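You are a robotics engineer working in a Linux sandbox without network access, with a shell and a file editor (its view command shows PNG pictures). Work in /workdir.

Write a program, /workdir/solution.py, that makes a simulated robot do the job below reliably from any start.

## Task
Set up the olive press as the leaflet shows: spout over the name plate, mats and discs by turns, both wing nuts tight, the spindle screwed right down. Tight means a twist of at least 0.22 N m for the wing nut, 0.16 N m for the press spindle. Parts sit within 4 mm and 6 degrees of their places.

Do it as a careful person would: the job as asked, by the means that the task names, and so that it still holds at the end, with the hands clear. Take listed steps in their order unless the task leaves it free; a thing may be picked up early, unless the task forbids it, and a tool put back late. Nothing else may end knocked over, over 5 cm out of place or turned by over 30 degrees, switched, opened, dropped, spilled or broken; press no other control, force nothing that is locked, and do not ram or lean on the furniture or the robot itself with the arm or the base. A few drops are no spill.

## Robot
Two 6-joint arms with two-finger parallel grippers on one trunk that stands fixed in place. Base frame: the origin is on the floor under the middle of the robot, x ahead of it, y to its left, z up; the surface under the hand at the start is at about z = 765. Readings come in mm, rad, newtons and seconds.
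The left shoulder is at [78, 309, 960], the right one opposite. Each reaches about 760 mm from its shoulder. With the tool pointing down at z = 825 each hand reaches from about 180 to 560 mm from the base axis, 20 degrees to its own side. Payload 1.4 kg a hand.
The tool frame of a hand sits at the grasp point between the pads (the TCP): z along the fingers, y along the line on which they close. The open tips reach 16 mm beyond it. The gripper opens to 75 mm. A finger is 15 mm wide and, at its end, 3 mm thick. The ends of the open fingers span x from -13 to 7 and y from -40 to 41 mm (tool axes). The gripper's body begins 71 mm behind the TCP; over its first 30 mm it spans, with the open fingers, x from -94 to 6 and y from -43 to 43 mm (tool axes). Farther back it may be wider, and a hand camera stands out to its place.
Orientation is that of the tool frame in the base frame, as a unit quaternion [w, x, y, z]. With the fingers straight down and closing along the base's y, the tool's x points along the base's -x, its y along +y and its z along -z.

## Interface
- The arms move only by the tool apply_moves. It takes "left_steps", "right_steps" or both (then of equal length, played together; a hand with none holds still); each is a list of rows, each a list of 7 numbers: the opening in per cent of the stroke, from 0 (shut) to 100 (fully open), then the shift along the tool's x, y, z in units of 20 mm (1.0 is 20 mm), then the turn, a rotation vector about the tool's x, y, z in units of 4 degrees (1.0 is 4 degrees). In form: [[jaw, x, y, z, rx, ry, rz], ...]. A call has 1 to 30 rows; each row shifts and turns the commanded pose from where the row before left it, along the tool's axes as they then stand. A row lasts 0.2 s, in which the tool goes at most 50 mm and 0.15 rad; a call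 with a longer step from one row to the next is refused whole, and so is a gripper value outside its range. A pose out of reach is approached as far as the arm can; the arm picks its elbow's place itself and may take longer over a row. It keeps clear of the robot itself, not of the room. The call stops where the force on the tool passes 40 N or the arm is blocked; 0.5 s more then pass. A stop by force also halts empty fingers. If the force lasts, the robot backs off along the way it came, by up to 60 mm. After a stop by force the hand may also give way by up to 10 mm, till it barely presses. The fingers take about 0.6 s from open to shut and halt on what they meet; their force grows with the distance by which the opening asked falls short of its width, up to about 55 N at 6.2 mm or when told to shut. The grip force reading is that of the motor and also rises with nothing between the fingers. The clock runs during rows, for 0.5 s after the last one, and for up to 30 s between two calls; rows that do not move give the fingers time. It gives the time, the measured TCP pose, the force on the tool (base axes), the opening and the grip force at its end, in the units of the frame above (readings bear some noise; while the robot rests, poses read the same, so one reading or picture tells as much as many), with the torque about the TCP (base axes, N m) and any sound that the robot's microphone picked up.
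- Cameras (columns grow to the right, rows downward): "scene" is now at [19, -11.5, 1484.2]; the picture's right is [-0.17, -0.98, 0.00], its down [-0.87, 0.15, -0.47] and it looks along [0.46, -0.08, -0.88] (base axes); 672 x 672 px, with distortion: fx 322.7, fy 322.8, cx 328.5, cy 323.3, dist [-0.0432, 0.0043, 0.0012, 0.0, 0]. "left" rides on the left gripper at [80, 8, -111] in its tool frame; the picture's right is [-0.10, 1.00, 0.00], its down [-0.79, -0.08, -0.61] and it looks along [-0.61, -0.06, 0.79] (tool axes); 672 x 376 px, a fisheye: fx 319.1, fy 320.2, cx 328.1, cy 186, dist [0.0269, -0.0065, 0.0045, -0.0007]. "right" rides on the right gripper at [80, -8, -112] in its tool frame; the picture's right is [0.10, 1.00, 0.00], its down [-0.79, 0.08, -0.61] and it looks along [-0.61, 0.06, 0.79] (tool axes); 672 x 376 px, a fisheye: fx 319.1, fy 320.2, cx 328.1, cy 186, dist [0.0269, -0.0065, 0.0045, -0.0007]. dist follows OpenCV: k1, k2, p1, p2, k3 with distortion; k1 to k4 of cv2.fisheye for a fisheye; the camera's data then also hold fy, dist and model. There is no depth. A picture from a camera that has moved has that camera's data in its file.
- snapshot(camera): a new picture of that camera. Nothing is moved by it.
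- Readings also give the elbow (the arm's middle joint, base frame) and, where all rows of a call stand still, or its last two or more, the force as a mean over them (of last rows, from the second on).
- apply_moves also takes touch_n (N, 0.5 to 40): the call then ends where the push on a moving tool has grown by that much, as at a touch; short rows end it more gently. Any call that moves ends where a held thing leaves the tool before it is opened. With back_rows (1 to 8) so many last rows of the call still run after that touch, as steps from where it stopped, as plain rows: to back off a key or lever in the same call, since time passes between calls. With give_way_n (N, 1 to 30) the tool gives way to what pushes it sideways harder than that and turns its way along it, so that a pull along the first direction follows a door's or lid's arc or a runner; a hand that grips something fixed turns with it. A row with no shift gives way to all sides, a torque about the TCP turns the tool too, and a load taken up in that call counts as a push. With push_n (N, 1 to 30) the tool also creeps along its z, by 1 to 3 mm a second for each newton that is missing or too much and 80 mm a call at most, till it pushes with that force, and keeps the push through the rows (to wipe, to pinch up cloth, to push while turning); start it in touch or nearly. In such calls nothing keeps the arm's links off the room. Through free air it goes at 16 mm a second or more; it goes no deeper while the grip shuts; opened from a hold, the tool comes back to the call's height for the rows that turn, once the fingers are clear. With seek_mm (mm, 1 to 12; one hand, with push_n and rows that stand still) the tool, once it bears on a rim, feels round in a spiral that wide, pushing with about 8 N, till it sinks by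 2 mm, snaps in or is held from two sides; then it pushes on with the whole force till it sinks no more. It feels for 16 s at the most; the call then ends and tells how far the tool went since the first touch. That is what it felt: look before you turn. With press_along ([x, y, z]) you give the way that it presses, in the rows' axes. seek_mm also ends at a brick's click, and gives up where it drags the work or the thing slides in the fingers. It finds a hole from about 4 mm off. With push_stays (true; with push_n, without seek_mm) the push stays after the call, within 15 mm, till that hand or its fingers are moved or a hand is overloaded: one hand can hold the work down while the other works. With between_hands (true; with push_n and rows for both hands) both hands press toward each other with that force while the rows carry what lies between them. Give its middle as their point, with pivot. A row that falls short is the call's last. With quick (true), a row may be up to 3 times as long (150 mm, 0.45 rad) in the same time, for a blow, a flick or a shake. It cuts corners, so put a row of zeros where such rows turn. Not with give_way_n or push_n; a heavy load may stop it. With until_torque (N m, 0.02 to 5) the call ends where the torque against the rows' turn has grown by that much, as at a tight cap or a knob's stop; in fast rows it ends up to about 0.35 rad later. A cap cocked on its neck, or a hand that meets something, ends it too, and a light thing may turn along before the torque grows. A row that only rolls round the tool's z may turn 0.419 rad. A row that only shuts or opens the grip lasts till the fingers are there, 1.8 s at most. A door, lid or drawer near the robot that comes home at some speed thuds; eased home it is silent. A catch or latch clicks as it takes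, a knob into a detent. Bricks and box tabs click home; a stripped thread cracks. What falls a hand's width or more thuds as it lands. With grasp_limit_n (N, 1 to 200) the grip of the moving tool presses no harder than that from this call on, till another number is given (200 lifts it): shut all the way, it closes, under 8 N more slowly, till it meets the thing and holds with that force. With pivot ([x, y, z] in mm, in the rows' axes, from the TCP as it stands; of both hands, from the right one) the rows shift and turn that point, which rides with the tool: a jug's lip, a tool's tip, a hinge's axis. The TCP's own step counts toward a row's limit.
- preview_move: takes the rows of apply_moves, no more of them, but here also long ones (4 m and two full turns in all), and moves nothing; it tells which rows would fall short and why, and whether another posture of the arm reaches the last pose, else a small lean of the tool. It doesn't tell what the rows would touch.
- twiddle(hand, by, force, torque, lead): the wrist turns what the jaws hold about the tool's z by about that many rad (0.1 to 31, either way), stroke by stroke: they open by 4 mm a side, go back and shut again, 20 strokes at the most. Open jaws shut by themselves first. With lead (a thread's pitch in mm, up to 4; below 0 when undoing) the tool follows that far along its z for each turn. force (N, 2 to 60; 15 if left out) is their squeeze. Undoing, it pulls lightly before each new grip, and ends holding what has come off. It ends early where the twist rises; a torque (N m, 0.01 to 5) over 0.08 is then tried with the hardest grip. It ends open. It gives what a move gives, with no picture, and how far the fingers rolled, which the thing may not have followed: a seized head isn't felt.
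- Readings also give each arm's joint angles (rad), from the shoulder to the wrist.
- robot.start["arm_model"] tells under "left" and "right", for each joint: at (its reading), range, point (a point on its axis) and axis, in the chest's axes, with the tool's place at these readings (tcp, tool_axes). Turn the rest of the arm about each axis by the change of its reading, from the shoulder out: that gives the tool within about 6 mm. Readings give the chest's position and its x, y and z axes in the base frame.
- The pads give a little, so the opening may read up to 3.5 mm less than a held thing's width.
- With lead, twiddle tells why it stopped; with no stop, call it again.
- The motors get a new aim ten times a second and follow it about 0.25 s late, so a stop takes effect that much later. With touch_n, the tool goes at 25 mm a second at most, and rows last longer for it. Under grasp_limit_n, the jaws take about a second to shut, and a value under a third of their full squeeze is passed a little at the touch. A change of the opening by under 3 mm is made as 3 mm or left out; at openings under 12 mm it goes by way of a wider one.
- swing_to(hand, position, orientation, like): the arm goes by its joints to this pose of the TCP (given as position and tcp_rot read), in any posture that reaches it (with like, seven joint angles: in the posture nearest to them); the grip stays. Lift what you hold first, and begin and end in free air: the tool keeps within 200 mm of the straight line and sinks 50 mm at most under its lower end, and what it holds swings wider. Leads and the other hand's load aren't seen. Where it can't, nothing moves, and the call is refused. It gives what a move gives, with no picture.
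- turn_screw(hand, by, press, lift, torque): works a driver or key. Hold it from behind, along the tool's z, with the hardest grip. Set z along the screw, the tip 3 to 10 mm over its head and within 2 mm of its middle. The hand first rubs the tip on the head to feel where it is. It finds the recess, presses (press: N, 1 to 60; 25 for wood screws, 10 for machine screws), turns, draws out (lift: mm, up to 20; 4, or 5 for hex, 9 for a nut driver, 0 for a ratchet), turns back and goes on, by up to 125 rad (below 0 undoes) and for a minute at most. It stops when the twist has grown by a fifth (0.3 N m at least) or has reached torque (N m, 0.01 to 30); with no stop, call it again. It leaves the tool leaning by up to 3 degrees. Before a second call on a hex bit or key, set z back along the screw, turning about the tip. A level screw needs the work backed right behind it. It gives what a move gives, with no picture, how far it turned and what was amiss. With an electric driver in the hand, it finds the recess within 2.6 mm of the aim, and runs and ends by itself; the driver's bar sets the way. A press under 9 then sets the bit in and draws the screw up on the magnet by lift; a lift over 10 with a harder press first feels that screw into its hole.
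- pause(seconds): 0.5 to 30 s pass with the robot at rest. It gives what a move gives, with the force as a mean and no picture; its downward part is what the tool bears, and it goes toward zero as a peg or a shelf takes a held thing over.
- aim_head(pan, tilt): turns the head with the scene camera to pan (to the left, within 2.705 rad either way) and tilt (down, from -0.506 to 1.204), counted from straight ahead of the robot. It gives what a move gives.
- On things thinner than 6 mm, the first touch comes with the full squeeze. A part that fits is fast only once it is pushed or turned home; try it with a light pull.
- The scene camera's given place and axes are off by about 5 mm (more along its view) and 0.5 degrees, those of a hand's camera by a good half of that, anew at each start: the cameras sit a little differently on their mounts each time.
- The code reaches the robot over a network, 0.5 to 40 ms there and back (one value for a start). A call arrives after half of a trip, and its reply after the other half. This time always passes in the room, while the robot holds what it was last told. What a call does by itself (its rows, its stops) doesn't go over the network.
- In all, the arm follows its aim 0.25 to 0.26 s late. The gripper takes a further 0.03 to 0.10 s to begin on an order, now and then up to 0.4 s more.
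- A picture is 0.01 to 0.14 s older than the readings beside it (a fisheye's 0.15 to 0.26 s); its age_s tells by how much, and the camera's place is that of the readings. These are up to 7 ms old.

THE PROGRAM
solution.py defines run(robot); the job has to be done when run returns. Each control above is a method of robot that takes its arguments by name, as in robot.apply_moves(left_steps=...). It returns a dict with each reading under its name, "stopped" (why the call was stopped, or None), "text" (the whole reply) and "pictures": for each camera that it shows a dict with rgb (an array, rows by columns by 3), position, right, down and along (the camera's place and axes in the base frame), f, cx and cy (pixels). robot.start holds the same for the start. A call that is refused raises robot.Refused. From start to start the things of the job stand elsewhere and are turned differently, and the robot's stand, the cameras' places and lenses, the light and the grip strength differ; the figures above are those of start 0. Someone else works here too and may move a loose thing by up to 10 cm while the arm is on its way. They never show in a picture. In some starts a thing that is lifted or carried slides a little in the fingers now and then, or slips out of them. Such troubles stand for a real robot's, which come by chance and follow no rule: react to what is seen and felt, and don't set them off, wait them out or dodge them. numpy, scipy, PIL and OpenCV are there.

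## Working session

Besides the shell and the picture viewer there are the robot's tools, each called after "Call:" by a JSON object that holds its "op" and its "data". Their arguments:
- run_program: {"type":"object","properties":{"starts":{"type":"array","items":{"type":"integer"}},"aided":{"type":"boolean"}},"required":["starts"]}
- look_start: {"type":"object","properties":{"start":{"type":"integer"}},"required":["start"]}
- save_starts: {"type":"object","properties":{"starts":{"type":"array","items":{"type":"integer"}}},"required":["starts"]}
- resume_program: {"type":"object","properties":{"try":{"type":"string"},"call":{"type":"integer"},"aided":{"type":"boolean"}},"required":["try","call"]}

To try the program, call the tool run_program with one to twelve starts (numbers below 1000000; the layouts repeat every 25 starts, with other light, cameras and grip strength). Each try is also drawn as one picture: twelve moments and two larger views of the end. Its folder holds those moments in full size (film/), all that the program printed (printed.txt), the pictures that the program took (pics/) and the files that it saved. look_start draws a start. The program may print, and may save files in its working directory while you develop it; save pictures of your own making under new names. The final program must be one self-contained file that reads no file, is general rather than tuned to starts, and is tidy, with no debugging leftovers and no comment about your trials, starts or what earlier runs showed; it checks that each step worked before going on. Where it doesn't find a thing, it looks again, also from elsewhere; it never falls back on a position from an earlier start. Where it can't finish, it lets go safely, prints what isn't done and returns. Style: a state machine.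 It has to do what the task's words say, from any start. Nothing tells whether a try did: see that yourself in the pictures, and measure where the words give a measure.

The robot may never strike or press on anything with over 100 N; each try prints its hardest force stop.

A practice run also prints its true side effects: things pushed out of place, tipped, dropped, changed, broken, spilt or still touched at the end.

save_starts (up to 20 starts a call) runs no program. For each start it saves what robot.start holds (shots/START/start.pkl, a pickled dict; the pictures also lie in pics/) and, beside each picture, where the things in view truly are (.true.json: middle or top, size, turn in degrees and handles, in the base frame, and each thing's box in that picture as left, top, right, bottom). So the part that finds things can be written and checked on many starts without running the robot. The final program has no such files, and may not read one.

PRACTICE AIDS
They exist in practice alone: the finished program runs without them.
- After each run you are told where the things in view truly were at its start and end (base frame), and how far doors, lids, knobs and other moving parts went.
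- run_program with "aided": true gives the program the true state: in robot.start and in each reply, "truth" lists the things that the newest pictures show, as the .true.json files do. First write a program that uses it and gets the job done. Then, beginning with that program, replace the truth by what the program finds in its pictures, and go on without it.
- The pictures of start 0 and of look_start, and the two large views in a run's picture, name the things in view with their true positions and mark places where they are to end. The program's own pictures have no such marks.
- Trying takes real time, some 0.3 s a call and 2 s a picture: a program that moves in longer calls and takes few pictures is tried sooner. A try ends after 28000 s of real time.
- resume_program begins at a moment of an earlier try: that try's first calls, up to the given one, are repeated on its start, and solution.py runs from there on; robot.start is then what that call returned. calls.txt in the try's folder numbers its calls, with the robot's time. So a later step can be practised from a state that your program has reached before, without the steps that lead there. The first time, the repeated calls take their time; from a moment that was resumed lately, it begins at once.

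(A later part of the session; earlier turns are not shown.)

```bash
cd /workdir && ls && wc -l src/*.py tools/* && cat src/10_geom.py src/20_shape.py
```

```text
pics
runs
shots
solution.py
src
start0
tmp
tools
  160 src/10_geom.py
  166 src/20_shape.py
  186 src/25_parts.py
   80 src/27_handling.py
  164 src/30_view.py
   68 src/32_search.py
   63 src/35_hand.py
  172 src/40_arm.py
  115 src/50_world.py
   81 src/55_find.py
  121 src/60_plan.py
   31 tools/dev.py
   21 tools/kin0.py
   14 tools/lk.py
   21 tools/mont.py
   13 tools/truths.py
    4 tools/xb.sh
 1480 total
import collections
import functools
import itertools

import cv2
import numpy as np
from scipy.linalg import block_diag
from scipy.spatial import ConvexHull, Delaunay
from scipy.spatial.transform import Rotation

UP = np.array([0.0, 0.0, 1.0])
DOWN_POSE = np.diag([-1.0, 1.0, -1.0])
PAD = (1.0, 0.0, 7.0)


class Setback(Exception):
    """A step did not work; the state machine looks again and goes on from what it sees."""


class Interrupted(Setback):
    """A move ended early."""


def unit(v):
    v = np.asarray(v, float)
    return v / (np.linalg.norm(v, axis=-1, keepdims=True) + 1e-12)


def rot(vec):
    return cv2.Rodrigues(np.array(vec, float))[0]


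def rotvec(R):
    return Rotation.from_matrix(R).as_rotvec()


def rot_z(a):
    return rot([0.0, 0.0, a])


def pose(R=None, p=(0.0, 0.0, 0.0)):
    T = np.eye(4)
    if R is not None:
        T[:3, :3] = R
    T[:3, 3] = p
    return T


def inv(T):
    return pose(T[:3, :3].T, -T[:3, :3].T @ T[:3, 3])


def apply(T, pts):
    return np.asarray(pts, float) @ T[:3, :3].T + T[:3, 3]


def moved(T, shift):
    return pose(p=shift) @ T


def raised(T, dz):
    return moved(T, dz * UP)


def turned(angle, p=(0.0, 0.0, 0.0)):
    return pose(rot_z(angle), p)


def yaw_of(T):
    return np.arctan2(T[1, 0] - T[0, 1], T[0, 0] + T[1, 1])


def tilt_of(T):
    return np.degrees(np.arccos(np.clip(T[2, 2], -1, 1)))


def level(T):
    return turned(yaw_of(T), T[:3, 3])


def headings(first, last, step, rest=np.eye(4)):
    return np.array([turned(np.radians(a)) @ rest for a in np.arange(first, last, step)])


def grasp(centre, heading, pitch, lean=0.0, pad=PAD):
    """The tool's pose with this point of its pads at the centre and its fingers pitched toward the heading."""
    R = rot_z(np.radians(heading)) @ rot([np.radians(lean), 0, 0]) @ rot([0, -np.radians(pitch), 0]) @ DOWN_POSE
    return pose(R, np.array(centre, float) - R @ pad)


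def nudged(T, x):
    """The pose shifted by x[:3] and turned about its own origin by x[3:], in the room's axes."""
    return pose(rot(x[3:]) @ T[:3, :3], T[:3, 3] + x[:3])


def difference(A, B):
    """The x for which nudged(B, x) is A."""
    return np.r_[A[:3, 3] - B[:3, 3], rotvec(A[:3, :3] @ B[:3, :3].T)]


def spread(shift, rise, tilt, turn):
    """The covariance of a pose, from mm sideways and upward and degrees of tilt and turn."""
    return np.diag(np.r_[shift, shift, rise, np.radians([tilt, tilt, turn])] ** 2)


def wrap(a, period=2 * np.pi):
    return (a + period / 2) % period - period / 2


# ------------------------------------------------------------------ kinematics

UPPER, FORE, FORE_RISE, WRIST_LINK = 264.0, 252.24, np.arctan2(60.0, 245.0), 74.0
WRIST_IN_TOOL = np.array([-44.0, 0.0, -166.3])
LIMITS = np.array([[-2.58, 2.58], [-1.535, 2.059], [0.035, 3.054], [-1.535, 1.535], [-1.535, 1.535], [-2.059, 2.059]])


def shoulder(hand):
    return np.array([60.0, 300.0 if hand == "left" else -300.0, 960.0])


def joints_for(hand, T):
    """Joint angles (yaw, shoulder, elbow, pitch, sway, roll) and the spare reach in mm, for one pose or many."""
    wx, wy, wz = np.moveaxis(T[..., :3, :3] @ WRIST_IN_TOOL + T[..., :3, 3] - shoulder(hand), -1, 0)
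    yaw = np.arctan2(wy, wx)
    c, s = np.cos(yaw)[..., None], np.sin(yaw)[..., None]
    ahead, aside = c * T[..., 0, :3] + s * T[..., 1, :3], c * T[..., 1, :3] - s * T[..., 0, :3]
    lean = np.arctan2(ahead[..., 2], -T[..., 2, 2])
    sway, roll = np.arcsin(np.clip(aside[..., 2], -1, 1)), np.arctan2(-aside[..., 0], aside[..., 1])
    r, h = np.hypot(wx, wy) - 20.0 - WRIST_LINK * np.sin(lean), wz + WRIST_LINK * np.cos(lean)
    d, rise = np.hypot(r, h), np.arctan2(h, r)
    a = np.arccos(np.clip((UPPER ** 2 + d * d - FORE ** 2) / (2 * UPPER * d), -1, 1))
    b = np.arccos(np.clip((FORE ** 2 + d * d - UPPER ** 2) / (2 * FORE * d), -1, 1))
    lift, elbow = np.pi / 2 - rise - a, FORE_RISE + a + b
    return np.stack([yaw, lift, elbow, np.pi - lean - lift - elbow, sway, roll], -1), UPPER + FORE - d


def arm_frames(hand, q):
    """The tool's pose for these joint angles, and each joint's point and axis."""
    R = rot_z(q[0])
    side = R[:, 1]
    p0 = shoulder(hand)
    p1 = p0 + 20.0 * R[:, 0]
    p2 = p1 + R @ [UPPER * np.sin(q[1]), 0.0, UPPER * np.cos(q[1])]
    rise = FORE_RISE - q[1] - q[2] + np.pi / 2
    p3 = p2 + R @ [FORE * np.cos(rise), 0.0, FORE * np.sin(rise)]
    R = R @ rot([0.0, q[1] + q[2] + q[3] - np.pi, 0.0])
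    wrist = p3 - WRIST_LINK * R[:, 2]
    sway_axis = R[:, 0]
    R = R @ rot([q[4], 0.0, 0.0])
    roll_axis = R[:, 2]
    R = R @ rot_z(q[5]) @ DOWN_POSE
    points = np.array([p0, p1, p2, p3, wrist, wrist])
    axes = np.array([UP, side, side, side, sway_axis, roll_axis])
    return pose(R, wrist - R @ WRIST_IN_TOOL), points, axes


def jacobian(hand, q, at=None):
    T, points, axes = arm_frames(hand, q)
    at = T[:3, 3] if at is None else at
    return np.vstack([np.cross(axes, at - points).T, axes.T])


# ------------------------------------------------------------------ shapes

# Colour steps from a part's own side of an edge outward, in (light, red-green, yellow-blue).
ANY, GREEN, RED, YELLOW, LIGHT, DARK = (0, 0, 0), (0, 1, 0), (0, -1, 0), (0, 0, -1), (-1, 0, 0), (1, 0, 0)


class Shape:
    """A rigid thing: the edges that show in a picture and the solids that fill space."""

    def __init__(self, spacing=3.0):
        self.spacing = spacing
        self.edges = np.zeros((0, 17))
        self.balls = []
        self.solids = []

    def _add(self, pts, tangent, out, hint=ANY, fillet=0.0, span=45.0, rim=1.0, crease=1.0):
        rows = np.zeros((len(pts), 17))
        rows[:, 0:3], rows[:, 3:6], rows[:, 6:9], rows[:, 9:12] = pts, tangent, unit(out), hint
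        rows[:, 12], rows[:, 13], rows[:, 14], rows[:, 15] = fillet, np.radians(span), rim, crease
        rows[:, 16] = self.edges[-1, 16] + 1 if len(self.edges) else 0
        self.edges = np.vstack([self.edges, rows])

    def _along(self, a, b):
        a, b = np.asarray(a, float), np.asarray(b, float)
        n = max(2, round(np.linalg.norm(b - a) / self.spacing))
        s = (np.arange(n) + 0.5) / n
        return s, a + s[:, None] * (b - a), (b - a) / n

    def line(self, a, b, out, **kind):
        _, pts, tangent = self._along(a, b)
        self._add(pts, tangent, out, **kind)

    def rod(self, a, b, ra, rb=None, **kind):
        s, pts, tangent = self._along(a, b)
        radius = ra + s * ((ra if rb is None else rb) - ra)
        self._add(pts, tangent, tangent, fillet=radius, span=180.0, crease=0.0, **kind)

    def circle(self, r, z, out, at=(0.0, 0.0), **kind):
        n = max(20, round(2 * np.pi * r / self.spacing))
        a = 2 * np.pi * np.arange(n) / n
        radial = np.c_[np.cos(a), np.sin(a), 0 * a]
        self._add([*at, z] + r * radial, np.cross(UP, radial) * 2 * np.pi * r / n, out[0] * radial + out[1] * UP, **kind)

    def box_edges(self, lo, hi, fillet=0.0, **kind):
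        middle, half = np.add(lo, hi) / 2, np.subtract(hi, lo) / 2 - fillet
        for axis in range(3):
            for signs in ((1, 1), (1, -1), (-1, 1), (-1, -1)):
                out, run = np.insert(np.array(signs, float), axis, 0.0), np.eye(3)[axis]
                self.line(middle + (out - run) * half, middle + (out + run) * half, out, fillet=fillet, **kind)

    def ball(self, centre, r, hint=ANY):
        self.balls.append((np.asarray(centre, float), r, hint))

    def box(self, lo, hi):
        self.solids.append((pose(p=np.add(lo, hi) / 2), np.subtract(hi, lo) / 2, None))

    def tube(self, r, z0, z1, at=(0.0, 0.0), bore=0.0):
        self.solids.append((pose(p=(*at, (z0 + z1) / 2)), np.array([r, r, (z1 - z0) / 2]), bore))

    def beads(self):
        """Rows of centre and radius of small balls that line the thing's edges."""
        thin = self.edges[self.edges[:, 12] < 9]
        return np.vstack([thin[:, [0, 1, 2, 12]], *[np.r_[centre, r] for centre, r, _ in self.balls]])

    def sphere(self):
        """The middle and radius of a ball that holds the thing."""
        middle = (self.edges[:, :3].min(0) + self.edges[:, :3].max(0)) / 2
        return middle, np.linalg.norm(self.beads[:, :3] - middle, axis=1).max() + 7

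    def core(self):
        """Points strewn through the solids."""
        pts = np.random.default_rng(0).uniform(self.beads[:, :3].min(0) - 6, self.beads[:, :3].max(0) + 6, (4000, 3))
        return pts[self.distance(pts) < -1][:80]

    def distance(self, pts):
        """How far points lie outside the solids; below zero inside."""
        best = np.full(pts.shape[:-1], np.inf)
        for T, half, bore in self.solids:
            p = (pts - T[:3, 3]) @ T[:3, :3]
            if bore is None:
                d = np.abs(p) - half
            else:
                r = np.hypot(p[..., 0], p[..., 1])
                d = np.stack([np.maximum(r - half[0], bore - r if bore else -np.inf), np.abs(p[..., 2]) - half[2]], -1)
            best = np.minimum(best, np.linalg.norm(np.maximum(d, 0), axis=-1) + np.minimum(d.max(-1), 0))
        return best

    def hides(self, eye, pts, grow):
        """Which points the solids, grown by that much, hide from the eye."""
        hidden = np.zeros(len(pts), bool)
        for T, half, bore in self.solids:
            o, d = (eye - T[:3, 3]) @ T[:3, :3], (pts - eye) @ T[:3, :3] + 1e-9
            a, b = (-half - grow - o) / d, (half + grow - o) / d
            near, far = np.minimum(a, b).max(1).clip(0), np.maximum(a, b).min(1).clip(None, 1)
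            if bore is not None:
                speed = d[:, 0] ** 2 + d[:, 1] ** 2
                closest = -(d[:, :2] @ o[:2]) / speed
                miss = o[:2] @ o[:2] - closest ** 2 * speed
                chord = np.sqrt(np.maximum((half[0] + grow) ** 2 - miss, 0) / speed)
                near, far = np.maximum(near, closest - chord), np.minimum(far, closest + chord)
                if bore:
                    chord = np.sqrt(np.maximum((bore - grow) ** 2 - miss, 0) / speed)
                    far = np.where((near > closest - chord) & (far < closest + chord), near, far)
            hidden |= near < far
        return hidden

    def seen_from(self, eye):
        """Rows of point, tangent, outward direction, colour hint, weight and curve number."""
        e = self.edges
        t = unit(e[:, 3:6])
        to_eye = eye - e[:, :3]
        to_eye -= np.sum(to_eye * t, 1)[:, None] * t
        lift = np.clip(e[:, 12] / (np.linalg.norm(to_eye, axis=1) + 1e-9), 0, 1)[:, None]
        to_eye = unit(to_eye)
        found = []

        def keep(chosen, normal, weight):
            rows = np.c_[e[:, :3] + e[:, 12:13] * normal, e[:, 3:6], normal, e[:, 9:12], weight, e[:, 16]]
            found.append(rows[chosen & (weight > 0)])

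        for sign in (1, -1):
            normal = sign * np.cross(t, to_eye) * np.sqrt(1 - lift ** 2) + to_eye * lift
            keep((np.sum(normal * e[:, 6:9], 1) > np.cos(e[:, 13])) & (lift[:, 0] < 0.9), normal, e[:, 14])
        keep((np.sum(to_eye * e[:, 6:9], 1) > np.sin(e[:, 13])) | (e[:, 13] == 0), e[:, 6:9], e[:, 15])
        for k, (centre, r, hint) in enumerate(self.balls):
            sight = unit(eye - centre)
            u = unit(np.cross(sight, [0.3, 0.5, 0.8]))
            a = np.linspace(0, 2 * np.pi, 20, endpoint=False)[:, None]
            normal = np.cos(a) * u + np.sin(a) * np.cross(sight, u)
            found.append(np.c_[centre + r * normal, np.cross(sight, normal) * r * 0.31, normal,
                               np.tile([*hint, 1.5, e[-1, 16] + 1 + k], (20, 1))])
        return np.vstack(found)


class Body:
    """A shape at a pose, in the room or on the tool of the arm that holds it."""

    def __init__(self, name, shape, T):
        self.name, self.shape, self.local, self.holder = name, shape, np.array(T, float), None

    @property
    def T(self):
        return self.holder.T @ self.local if self.holder else self.local

    @T.setter
    def T(self, T):
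        self.local = inv(self.holder.T) @ T if self.holder else T

    @property
    def p(self):
        return self.T[:3, 3]

    @property
    def core(self):
        return apply(self.T, self.shape.core)

    def shift(self, x):
        self.local = nudged(self.local, x)

    def copy(self, T=None):
        return Body(self.name, self.shape, self.T if T is None else T)
```

```bash
cd /workdir && cat src/25_parts.py src/27_handling.py
```

```text
# ------------------------------------------------------------------ the press and its parts
# Sizes are in mm. Each origin lies in the middle of the part's foot, with z up as it is fitted.

TABLE = 765.0
FELT, PEDESTAL = 8.0, 20.0
BASE_TOP, POST_Y, POST_SHOULDER, POST_TOP = 32.5, 75.0, 132.0, 162.0
PAN_PLATFORM, PIN_LENGTH = 14.0, 72.0
HEIGHT = dict(pan=20.5, pin=PIN_LENGTH, mat=12.0, disc=5.0, block=26.0, beam=20.0, nut=22.0, spindle=61.0)
HANDLE_Z = 52.5
PAINTED, UNSEEN = dict(span=0.0, rim=0.0), dict(rim=0.0, crease=0.0)


def tray_shape(pedestals=(), sockets=(), rails=()):
    s = Shape(6.0)
    for out, reach, length in (((1, 0, 0), 120, 144), ((-1, 0, 0), 120, 144), ((0, 1, 0), 150, 114), ((0, -1, 0), 150, 114)):
        out = np.array(out, float)
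        run = np.cross(UP, out) * length
        for r, z, normal, weight in ((reach - 0.4, 11.6, UP + out, 1.0), (reach - 5.2, 11.6, UP - out, 1.0),
                                     (reach - 0.4, 1.4, out - UP, 0.4), (reach - 5.3, 8.3, -out - UP, 0.4)):
            s.line(out * r + run + UP * z, out * r - run + UP * z, normal, hint=GREEN, crease=0.0, fillet=0.5, rim=weight)
        ends = [out * (reach - 5.5) - run * 1.03, out * (reach - 0.2) + run * 1.03 + 11.8 * UP]
        s.box(np.min(ends, 0), np.max(ends, 0))
    s.box((-119, -149, 0), (119, 149, FELT))
    s.spacing = 4.0
    for at in pedestals:
        s.circle(18, PEDESTAL, (1, 1), at, **UNSEEN)
        s.tube(17.8, 0, PEDESTAL - 0.2, at)
        s.tube(4.5, 0, PEDESTAL + 4, at)
    for at, r, top, bore in sockets:
        s.circle(r, top, (1, 1), at)
        s.circle(r, FELT, (1, -1), at, hint=YELLOW)
        s.circle(bore, top, (-1, 0), at, hint=LIGHT, **PAINTED)
        s.rod((*at, FELT + 1), (*at, top - 1), r)
        s.tube(r - 0.1, 0, top - 0.1, at, bore + 0.1)
    for x, y in rails:
        s.box_edges((x - 6, y - 20, FELT), (x + 6, y + 20, 16), hint=YELLOW, crease=0.0)
        s.box((x - 5.8, y - 19.8, 0), (x + 5.8, y + 19.8, 15.8))
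    return s


def leaflet_shape():
    s = Shape(8.0)
    top = np.array([151.0, 0.0, 265.0])
    side = np.array([0.0, 210.0, 0.0])
    for a, b, out in ((-side, side, -top), (top - side, top + side, top), (side, top + side, side), (-side, top - side, -side)):
        s.line(a, b, out, hint=GREEN, **PAINTED)
    s.solids.append((pose(rot([0, np.arctan2(top[0], top[2]), 0]), top / 2 + [2, 0, 0]), np.array([1.5, 209, np.linalg.norm(top) / 2]), None))
    return s


def base_shape():
    s = Shape(4.0)
    s.box_edges((-60, -105.1, 2.8), (60, 105.1, 32.7), fillet=6.4, hint=GREEN, crease=0.0)
    s.box((-58, -103, 5), (58, 103, 30.5))
    s.box((-53, -98, 5), (53, 98, 32.6))
    s.box((-60.2, -50, 8), (0, 50, 27))
    s.circle(39.3, 38, (-1, 1))
    s.circle(45, 38, (1, 1), rim=0.3, crease=0.3)
    s.tube(44.5, 30, 37.8, bore=39.6)
    plate = [(-60.2, -43.1, 9), (-60.2, 43.1, 9), (-60.2, 43.1, 26), (-60.2, -43.1, 26)]
    for i, out in enumerate(((0, 0, -1), (0, 1, 0), (0, 0, 1), (0, -1, 0))):
        s.line(plate[i], plate[(i + 1) % 4], out, hint=LIGHT, **PAINTED)
    s.spacing = 2.5
    for y in (-POST_Y, POST_Y):
        s.rod((0, y, 50), (0, y, 130), 7.05)
        s.rod((0, y, 134), (0, y, 160), 4.1, rim=0.6)
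        s.circle(7.0, 131.5, (1, 1), (0, y))
        s.circle(3.85, POST_TOP, (1, 1), (0, y))
        s.tube(10, 30, 41, (0, y))
        s.tube(7, 30, 131.5, (0, y))
        s.tube(4.1, 131, POST_TOP, (0, y))
    return s


def pan_shape():
    s = Shape()
    s.circle(47.15, 20.4, (1, 1))
    s.circle(43.55, 20.4, (-1, 1))
    s.circle(30.1, 13.75, (1, 1))
    s.circle(7.0, 13.75, (-1, 1))
    s.rod((0, 0, 6), (0, 0, 20), 47.1)
    s.rod((-49, 0, 11.5), (-72, 0, 9.0), 3.1, rim=2.0)
    s.tube(47, 4, 20.3, bore=43.7)
    s.tube(30, 0, 13.6, bore=7.2)
    s.tube(44, 0, 5)
    s.box((-76, -2, 8.5), (-47, 2, 12))
    return s


def pin_shape():
    s = Shape(2.0)
    s.rod((0, 0, 3), (0, 0, PIN_LENGTH - 3), 5.95)
    s.circle(4.3, PIN_LENGTH, (1, 1))
    s.circle(4.3, 0, (1, -1))
    s.tube(5.9, 3, PIN_LENGTH - 3)
    s.tube(4.2, 0, PIN_LENGTH)
    return s


def disc_shape():
    s = Shape()
    s.circle(28.55, 3.35, (1, 1), fillet=1.55, crease=0.5)
    s.circle(28.55, 1.55, (1, -1), fillet=1.55, crease=0.5)
    s.circle(6.45, 4.9, (-1, 1))
    s.tube(29.5, 0.3, 4.6, bore=6.7)
    return s


def mat_shape():
    s = Shape()
    s.circle(28.6, 10.8, (1, 1), fillet=1.15, crease=0.0)
    s.circle(28.6, 1.3, (1, -1), fillet=1.15, crease=0.0)
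    s.circle(6.3, 12, (-1, 0), hint=LIGHT, **PAINTED)
    s.circle(20.9, 11.9, (-1, 0), hint=RED, **PAINTED)
    s.circle(24.5, 11.9, (1, 0), hint=RED, **PAINTED)
    s.tube(29.2, 0.5, 11.5, bore=6.6)
    return s


def block_shape():
    s = Shape()
    s.circle(27.7, 0.3, (1, -1))
    s.circle(27.8, 21.6, (0.92, 0.38), span=22.5)
    s.circle(24.8, 25.8, (0.38, 0.92), span=22.5, crease=0.3)
    s.rod((0, 0, 1), (0, 0, 21), 27.8)
    s.circle(13.5, 26.1, (1, 0), hint=YELLOW, **PAINTED)
    s.circle(6.5, 0, (-1, 0), hint=LIGHT, **PAINTED)
    s.tube(27.6, 0.5, 21.4, bore=6.6)
    s.tube(24.4, 20, 25.6)
    return s


def beam_shape():
    s = Shape(4.0)
    s.box_edges((-16, -97, 0), (16, 97, 20), fillet=0.45)
    s.box((-15.7, -96.7, 0.3), (15.7, 96.7, 19.7))
    for y, r in ((-POST_Y, 5.0), (POST_Y, 5.0), (0.0, 7.9)):
        for z in (0, 20):
            s.circle(r, z, (-1, 0), (0, y), hint=LIGHT, **PAINTED)
    s.circle(13.4, 20, (1, 0), hint=YELLOW, **PAINTED)
    return s


def nut_shape():
    s = Shape(2.0)
    s.circle(10.45, 0, (1, -1), hint=YELLOW)
    s.circle(8.7, 11, (1, 1), hint=YELLOW, crease=0.0)
    s.circle(4.9, 11, (-1, 0), hint=YELLOW, **PAINTED)
    s.rod((0, 0, 0), (0, 0, 11), 10.45, 8.7, hint=YELLOW)
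    s.tube(8.6, 0, 10.9, bore=5.0)
    s.tube(9.7, 0.2, 4, bore=5.0)
    wing = [(10.0, 2.8), (17.3, 9.8), (19.7, 15.3), (18.7, 20.6), (15.0, 21.2), (12.2, 19.2), (8.6, 11.5)]
    for side in (1, -1):
        for (x0, z0), (x1, z1) in zip(wing, wing[1:]):
            out = unit([side * (z1 - z0), 0, x0 - x1])
            for y in (1, -1):
                s.line((side * x0, 1.3 * y, z0), (side * x1, 1.3 * y, z1), out + [0, y, 0], fillet=0.8, crease=0.0, hint=YELLOW)
            s.line((side * x1, -1.3, z1), (side * x1, 1.3, z1), (side * (x1 - 15), 0, z1 - 15), fillet=0.8, span=27.0, crease=0.0, hint=YELLOW)
        s.solids.append((pose(rot([np.pi / 2, 0, 0]), (side * 15.3, 0, 16.6)), np.array([4.7, 4.7, 1.9]), 0.0))
        s.box((side * 12 - 3, -1.9, 8), (side * 12 + 3, 1.9, 13))
    return s


def spindle_shape():
    s = Shape(2.0)
    for side in (1, -1):
        s.rod((side * 13, 0, HANDLE_Z), (side * 33, 0, HANDLE_Z), 5.05)
        s.ball((side * 38.9, 0, HANDLE_Z), 6.35, RED)
    s.rod((0, 0, 44), (0, 0, 58), 12.3)
    s.circle(9.5, 58, (1, 1), fillet=2.9)
    s.circle(12.3, 43, (1, -1))
    s.rod((0, 0, 5), (0, 0, 40), 7.7, rim=0.5)
    s.circle(5.0, 0, (1, -1))
    s.tube(11.5, 43.3, 60)
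    s.tube(7.0, 4, 44)
    s.tube(4.8, 0.2, 5)
    s.solids.append((pose(rot([0, np.pi / 2, 0]), (0, 0, HANDLE_Z)), np.array([4.9, 4.9, 43.0]), 0.0))
    return s


TRAYS = (tray_shape([(65, -5), (65, 95), (-35, 5), (-35, 100)], [((70, -95), 14.8, 25.6, 7.15)]),
         tray_shape([(-70, -5)], [((-60, 100), 16.4, 29.8, 9.0)], [(-45, -100), (45, -100)]))
SHAPES = dict(tray=tray_shape(), leaflet=leaflet_shape(), base=base_shape(), pan=pan_shape(), pin=pin_shape(), disc=disc_shape(),
              mat=mat_shape(), block=block_shape(), beam=beam_shape(), nut=nut_shape(), spindle=spindle_shape())


# ------------------------------------------------------------------ how each part lies and is held

Grip = collections.namedtuple("Grip", "T width cost firm", defaults=(0.0, False))
Rest = collections.namedtuple("Rest", "T period step steady", defaults=(1, 1, True))
Part = collections.namedtuple("Part", "weight squeeze tint turns rests grips twist", defaults=(0,))
Thread = collections.namedtuple("Thread", "lead torque grips")

ROUND, TWOFOLD = headings(0, 360, 10), headings(0, 360, 180)
SHALLOW = ((PAD, 0.0), ((1.0, 0.0, 9.5), 2.0), ((4.0, 0.0, 10.5), 4.0))
# Colours beside the felt's, as logarithms of red over green and green over blue, and how far each may be off.
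STEEL, WOOD, STRAW, BRASS = (-0.01, -0.05, 0.13, 0.17), (0.22, 0.27, 0.1, 0.15), (0.15, 0.25, 0.13, 0.17), (0.26, 0.7, 0.18, 0.32)


def tipped(about_x, about_y, middle):
    """The turn of a part about a point of its axis, in degrees."""
    return raised(pose(rot(np.radians([about_x, about_y, 0]))) @ pose(p=-middle * UP), middle)


def lying(about_x, about_y, middle, height):
    return raised(tipped(about_x, about_y, middle), height - middle)


def round_grips(width, heights, ways=(0,)):
    return [Grip(grasp((0, 0, z), heading, pitch), width, 0.5 * abs(z - heights[0]) + 0.05 * pitch)
            for z in heights for heading in ways for pitch in range(0, 51, 5)]


def pin_grips():
    return [Grip(grasp((0, 0, 52), 0, pitch, pad=pad), 12, cost + 0.04 * pitch)
            for pitch in range(20, 101, 5) for pad, cost in SHALLOW]


def block_grips():
    return round_grips(55.5, (14,)) + [Grip(grasp((0, 0, 12), 0, pitch), 55.5, 3) for pitch in range(60, 360, 10)]


def beam_grips():
    return [Grip(tipped(0, face, 10) @ grasp((0, y, z), 90, pitch), width, cost + (y / 45) ** 2 + 0.02 * abs(pitch - 20))
            for face, z, width, cost in ((0, 12, 32, 0), (90, 14, 20, 2), (180, 12, 32, 0), (270, 14, 20, 2))
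            for y in range(-80, 81, 20) for pitch in range(-30, 81, 10)]


def nut_grips(pitches, ends_cost):
    return [Grip(grasp((0, 0, z), heading, pitch), width, cost + 0.05 * abs(pitch), firm) for pitch in pitches
            for z, heading, width, cost, firm in ((12, 22.5, 19.5, 0, True), (12, -22.5, 19.5, 0, True), (16.5, 90, 41, ends_cost, False))]


def fallen_nut_grips():
    return [Grip(grasp((0, 0, 15), 90, pitch, pad=pad), 41, 8 + cost) for pitch in range(60, 301, 10) for pad, cost in SHALLOW]


def handle_grips():
    hub = [Grip(grasp((0, 0, 53), heading, pitch), 24, 0.1 * abs(heading) + 0.04 * abs(pitch), True)
           for heading in (0, 15, -15) for pitch in range(-10, 56, 5)]
    return hub + [Grip(grasp((x, 0, HANDLE_Z), 0, pitch, lean, (-1, 0, 8.5)), 10, 2 + 0.02 * abs(pitch) + 0.02 * abs(lean))
                  for x in (23.5, -23.5) for pitch in range(-20, 51, 10) for lean in range(-60, 61, 15)]


def shaft_grips():
    return [Grip(grasp((0, 0, z), 90, pitch, pad=(0, 0, 8)), 15, 2 + 0.03 * abs(abs(pitch) - 90))
            for pitch, z in ((70, 16), (80, 18), (90, 20), (100, 22), (110, 24), (120, 25), (-70, 29), (-80, 30), (-90, 31), (-100, 29))]


UPRIGHT = np.eye(4)
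PARTS = dict(
    pan=Part(1.8, 40, STEEL, UPRIGHT[None], [Rest(UPRIGHT, 360, 30)], round_grips(58, (17, 18.5), range(0, 360, 15)), 24),
    pin=Part(0.5, 30, STEEL, np.vstack([ROUND, ROUND @ tipped(180, 0, PIN_LENGTH / 2)]),
             [Rest(UPRIGHT, steady=False), Rest(lying(0, 90, PIN_LENGTH / 2, 6), 180, 10)], pin_grips()),
    mat=Part(0.25, 25, STRAW, ROUND, [Rest(UPRIGHT)], round_grips(59, (9.5, 11, 12.5))),
    disc=Part(1.0, 30, STEEL, ROUND, [Rest(UPRIGHT)], round_grips(59, (5, 7, 8, 9, 10, 11))),
    block=Part(0.6, 30, WOOD, ROUND, [Rest(UPRIGHT), Rest(tipped(0, 180, 13)), Rest(lying(0, 90, 13, 27.5), 360, 15)], block_grips()),
    beam=Part(1.0, 50, WOOD, TWOFOLD,
              [Rest(UPRIGHT, 180, 5), Rest(lying(0, 90, 10, 16), 360, 5), Rest(tipped(0, 180, 10), 180, 5)], beam_grips()),
    nut=Part(0.3, 25, BRASS, TWOFOLD, [Rest(UPRIGHT, 180, 15), Rest(lying(95, 0, 6, 9.5), 360, 15)],
             nut_grips(range(-10, 51, 5), 8) + fallen_nut_grips(), 48),
    spindle=Part(1.2, 45, STEEL, TWOFOLD, [Rest(UPRIGHT, 180, 10, False), Rest(lying(91, 0, 50, 12.3), 360, 10)],
                 handle_grips() + shaft_grips(), 20))
THREADS = dict(nut=Thread(1.5, 0.62, nut_grips(range(20, 56, 5), 0)), spindle=Thread(4.0, 0.52, handle_grips()))
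```

```bash
cd /workdir && cat src/30_view.py src/32_search.py
```

```text
# ------------------------------------------------------------------ pictures

OPPONENT = np.array([[0.35, 0.45, 0.2], [1.1, -1.1, 0.0], [0.45, 0.45, -0.9]], np.float32)


class View:
    """One picture with its lens and the camera's pose."""

    def __init__(self, picture):
        self.rgb = np.asarray(picture["rgb"], np.float32)
        self.colour = cv2.GaussianBlur(self.rgb, (0, 0), 0.6) @ OPPONENT.T
        self.focal = np.array([picture["f"], picture.get("fy", picture["f"])], float)
        self.centre = np.array([picture["cx"], picture["cy"]], float)
        self.dist = np.r_[picture.get("dist", []), np.zeros(5)]
        self.fisheye = picture.get("model") == "fisheye"
        axes = np.column_stack([picture["right"], picture["down"], picture["along"]])
        self.T = pose(rot(rotvec(axes)), picture["position"])
        self.seen, self.felt = {}, None
        rows, columns = np.indices(self.rgb.shape[:2])
        self.free = (np.hypot(columns - self.centre[0], rows - self.centre[1]) < 1.09 * self.focal[0]).astype(np.uint8)
        self.free[:2] = self.free[-2:] = self.free[:, :2] = self.free[:, -2:] = 0

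    def cover(self, corners):
        """Leaves out the part of the picture that a convex thing hides."""
        if np.all(apply(inv(self.T), corners)[:, 2] < 0):
            return
        outline = cv2.convexHull(self.project(corners).round().astype(np.int32))
        cv2.fillConvexPoly(self.free, outline, 0)
        cv2.polylines(self.free, [outline], True, 0, 6)

    def pixels(self, c):
        """Pixels of points given in the camera's frame."""
        k = self.dist
        if self.fisheye:
            r = np.hypot(c[..., 0], c[..., 1]) + 1e-9
            a = np.minimum(np.arctan2(r, c[..., 2]), 1.6)
            s = a * a
            xy = c[..., :2] * (a * (1 + s * (k[0] + s * (k[1] + s * (k[2] + s * k[3])))) / r)[..., None]
        else:
            xy = np.clip(c[..., :2] / np.maximum(c[..., 2:], 1e-3), -3, 3)
            x, y, s = xy[..., 0], xy[..., 1], np.sum(xy * xy, -1)
            skew = np.stack([2 * k[2] * x * y + k[3] * (s + 2 * x * x), k[2] * (s + 2 * y * y) + 2 * k[3] * x * y], -1)
            xy = xy * (1 + s * (k[0] + s * (k[1] + s * k[4])))[..., None] + skew
        return xy * self.focal + self.centre

    def project(self, pts):
        return self.pixels((pts - self.T[:3, 3]) @ self.T[:3, :3])

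    def shows(self, uv):
        return sample(self.free, uv, cv2.INTER_NEAREST) > 0

    def unhidden(self, pts, bodies):
        eye, clear = self.T[:3, 3], np.ones(len(pts), bool)
        sight = unit(pts - eye)
        for body in bodies:
            back = inv(body.T)
            to_middle = apply(body.T, body.shape.sphere[0]) - eye
            near = clear & (to_middle @ to_middle - (sight @ to_middle) ** 2 < body.shape.sphere[1] ** 2)
            if near.any():
                clear[near] = ~body.shape.hides(apply(back, eye), apply(back, pts[near]), -0.35)
        return clear

    def tints(self, body, others=()):
        """The logarithms of red over green and green over blue at points of the body."""
        uv = self.project(body.core[self.unhidden(body.core, others)])
        return -np.diff(np.log(sample(self.rgb, uv[self.shows(uv)]) + 12), axis=1)


def sample(image, uv, how=cv2.INTER_LINEAR):
    flat = np.asarray(uv, np.float32).reshape(-1, 2)
    padded = np.zeros((len(flat) // 1024 + 1, 1024, 2), np.float32)
    padded.reshape(-1, 2)[:len(flat)] = flat
    values = cv2.remap(image, padded, None, how, borderMode=cv2.BORDER_CONSTANT)
    return values.reshape(-1, *image.shape[2:])[:len(flat)].reshape(*np.shape(uv)[:-1], *image.shape[2:])


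class Outline:
    """The edge points of some bodies that a view should show."""

    def __init__(self, view, bodies, others=(), whole=False):
        eye = view.T[:3, 3]
        rows = []
        for i, body in enumerate(bodies):
            r = body.shape.seen_from(apply(inv(body.T), eye))
            R = body.T[:3, :3].T
            rows.append(np.c_[r[:, :3] @ R + body.p, r[:, 3:6] @ R, r[:, 6:9] @ R, r[:, 9:], np.full(len(r), i)])
        rows = np.vstack(rows)
        rows = rows[whole | view.shows(view.project(rows[:, :3]))]
        rows = rows[view.unhidden(rows[:, :3], [*bodies, *others])]
        self.points, self.hint = rows[:, :3], rows[:, 9:12]
        self.curve, self.owner = rows[:, 13].astype(int), rows[:, 14].astype(int)
        self.uv = view.project(self.points)
        run = (view.project(self.points + 0.1 * rows[:, 3:6]) - self.uv) * 10
        self.run = unit(run)
        self.normal = self.run[:, ::-1] * [1, -1]
        outward = np.sum((view.project(self.points + 0.3 * rows[:, 6:9]) - self.uv) * self.normal, 1)
        self.normal[outward < 0] *= -1
        self.weight = rows[:, 12] * np.minimum(np.linalg.norm(run, axis=1) / 5.0, 1.0)
        self.slope = np.stack([np.sum((view.project(self.points + 0.05 * e) - self.uv) * self.normal, 1) * 20
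                               for e in np.eye(3)], 1)

    def motion(self, centre):
        """How each point moves across its edge, in pixels, for a shift and a turn about the centre."""
        return np.c_[self.slope, np.cross(self.points - centre, self.slope)]

    def steps(self, view, reach):
        """The strength of the colour step across each edge point, at each pixel out to reach."""
        across = np.arange(-reach - 1, reach + 2)[None, :, None, None] * self.normal[:, None, None]
        uv = self.uv[:, None, None] + across + np.array([-2.0, -0.7, 0.7, 2.0])[:, None] * self.run[:, None, None]
        colour = sample(view.colour, uv).mean(2)
        step = (colour[:, 2:] - colour[:, :-2]) * (170.0 / (colour[:, 1:-1, :1] + 50.0))
        hinted = np.sum(step * self.hint[:, None], 2)
        strength = np.where(self.hint.any(1)[:, None], np.maximum(hinted, 0) * 1.3, np.linalg.norm(step, axis=2))
        free = view.shows(uv[:, :, 1])
        return strength, free[:, 2:] & free[:, :-2]

    def search(self, view, reach, keep=4):
        """Offsets and credibility of the best few picture edges near each point."""
        s, free = self.steps(view, reach + 1)
        mid, before, after = s[:, 1:-1], s[:, :-2], s[:, 2:]
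        peak = np.where((mid > before) & (mid >= after) & free[:, :-2] & free[:, 2:], mid, 0.0)
        offset = np.arange(-reach, reach + 1) + np.clip(0.5 * (after - before) / (2 * mid - before - after + 1e-6), -1, 1)
        best = np.argsort(-peak, 1)[:, :keep]
        peak = np.take_along_axis(peak, best, 1)
        credit = peak ** 2 / (peak ** 2 + 14.0 ** 2) * np.sqrt(peak / (peak[:, :1] + 1e-6))
        return np.take_along_axis(offset, best, 1), credit


def fit(view, bodies, cov, others=(), reaches=(10, 4, 2)):
    """Moves the camera and the bodies, within their joint covariance, onto the picture's edges.

    Gives each body's share of edge found, the weight of its edge in view, and the new covariance.
    """
    movers = [view, *bodies]
    starts = [m.T.copy() for m in movers]
    prior = np.linalg.inv(cov)
    for reach in reaches:
        o = Outline(view, bodies, others)
        offsets, credit = o.search(view, reach)
        J = np.zeros((len(o.uv), len(cov)))
        J[:, :6] = -o.motion(view.T[:3, 3])
        for i, body in enumerate(bodies):
            J[o.owner == i, 6 * i + 6:6 * i + 12] = o.motion(body.p)[o.owner == i]
        gone = np.concatenate([difference(m.T, T) for m, T in zip(movers, starts)])
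        x = np.zeros(len(cov))
        for width in np.geomspace(max(reach / 2.0, 0.9), max(reach / 6.0, 0.7), 8):
            miss = offsets - (J @ x)[:, None]
            match = credit * np.exp(-0.5 * (miss / width) ** 2)
            match *= (o.weight / (match.sum(1) + 0.25) / (1.5 * width) ** 2)[:, None]
            H = (J.T * match.sum(1)) @ J + prior
            x = np.linalg.solve(H, J.T @ np.sum(match * offsets, 1) - prior @ gone)
        for i, m in enumerate(movers):
            m.T = nudged(m.T, x[6 * i:6 * i + 6])
    found = np.max(credit * np.exp(-0.5 * (offsets - (J @ x)[:, None]) ** 2), 1, initial=0.0)
    amount = np.bincount(o.owner, o.weight, len(bodies))
    return np.bincount(o.owner, o.weight * found, len(bodies)) / (amount + 1.0), amount, np.linalg.inv(H)


def fit_one(view, body, cov, others=(), reaches=(10, 4, 2)):
    """Fits one body with the camera held still."""
    share, amount, cov = fit(view, [body], block_diag(spread(1e-4, 1e-4, 1e-5, 1e-5), cov), others, reaches)
    return share[0], amount[0], cov[6:, 6:]


# ------------------------------------------------------------------ searching a picture

HINTS = np.array([ANY, GREEN, RED, YELLOW, LIGHT], float)
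DIRECTIONS, CELLS = 16, 56


class EdgeMaps:
    """For each colour hint and direction, how well each pixel's neighbourhood shows such an edge."""

    def __init__(self, view):
        self.view = view
        gain = 170.0 / (view.colour[..., :1] + 50.0)
        gx, gy = (cv2.Sobel(view.colour, -1, *axis, scale=0.25) * gain for axis in ((1, 0), (0, 1)))
        whole = np.sum(gx * gx + gy * gy, 2) + 1e-3
        self.maps = np.zeros((len(HINTS), DIRECTIONS, *whole.shape), np.uint8)
        disc = cv2.getStructuringElement(cv2.MORPH_ELLIPSE, (5, 5))
        for k in range(DIRECTIONS):
            step = gx * np.float32(np.cos(2 * np.pi * k / DIRECTIONS)) + gy * np.float32(np.sin(2 * np.pi * k / DIRECTIONS))
            power = np.sum(step * step, 2)
            square = (power / whole) ** 3
            for i, hint in enumerate(HINTS):
                s = (1.3 * np.maximum(step @ hint.astype(np.float32), 0)) ** 2 if hint.any() else power
                near = cv2.dilate((square * 250 * s / (s + 22.0 ** 2)).astype(np.uint8), disc)
                self.maps[i, k] = (cv2.blur(near, (3, 3)) + 1) * view.free

    def best_shift(self, body, span):
        """The score and the pose of the body's best match within a square about its place."""
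        o = Outline(self.view, [body], whole=True)
        total = np.cumsum(o.weight)
        chosen = np.searchsorted(total, (np.arange(48) + 0.5) / 48 * total[-1])
        hint = np.argmax(np.all(o.hint[chosen, None] == HINTS, 2), 1)
        way = np.round(np.arctan2(*o.normal[chosen].T[::-1]) * DIRECTIONS / (2 * np.pi)).astype(int) % DIRECTIONS
        knots, cells = np.linspace(-0.5, 0.5, 4), np.linspace(-0.5, 0.5, CELLS)
        blend = (np.vander(cells, 4) @ np.linalg.inv(np.vander(knots))).astype(np.float32)
        shifts = span * np.stack(np.meshgrid(knots, knots, [0.0], indexing="ij"), -1)[:, :, 0]
        uv = self.view.project(o.points[chosen, None, None] + shifts).astype(np.float32) + 0.5
        height, width = self.view.free.shape
        u, v = (np.clip(blend @ uv[..., i] @ blend.T, 0, n - 1).astype(np.int32) for i, n in enumerate((width, height)))
        hits = self.maps.take(v * width + u + ((hint * DIRECTIONS + way) * height * width).astype(np.int32)[:, None, None])
        score = hits.sum(0, np.int32) / (250.0 * (0.7 * np.maximum(np.count_nonzero(hits, 0), 24) + 0.3 * 48))
        i, j = np.unravel_index(score.argmax(), score.shape)
        return score[i, j], pose(p=(span * cells[i], span * cells[j], 0)) @ body.T

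    def candidates(self, body, stances, centres, span, most, plausible=lambda body: True):
        """The best few poses of a body in any of these stances near any of these places."""
        found = [self.best_shift(body.copy(pose(p=centre) @ stance), span) for centre in centres for stance in stances]
        kept = []
        for score, T in sorted(found, key=lambda f: -f[0])[:60]:
            crowd = sum(np.linalg.norm(T[:3, 3] - other[:3, 3]) < 25 for other in kept)
            if score > 0.3 and len(kept) < most and crowd < 2 and plausible(body.copy(T)):
                kept.append(T)
        return kept


def tiles(lo, hi, span):
    xs, ys = ((a + b) / 2 + span * (np.arange(n) - (n - 1) / 2) for a, b in zip(lo, hi) for n in [int((b - a) / span) + 1])
    return [np.array([x, y, TABLE]) for x in xs for y in ys]


def likeliest(views, choices, others):
    """That one of several poses or shapes of a thing for which the pictures hold the most evidence."""
    def evidence(body):
        fits = [fit_one(view, body.copy(), spread(1, 1, 1, 2), others, (5, 2)) for view in views
                if np.linalg.norm(body.p - view.T[:3, 3]) < 520]
        return sum((share - 0.25) * amount for share, amount, _ in fits)
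    return max(choices, key=evidence)
```

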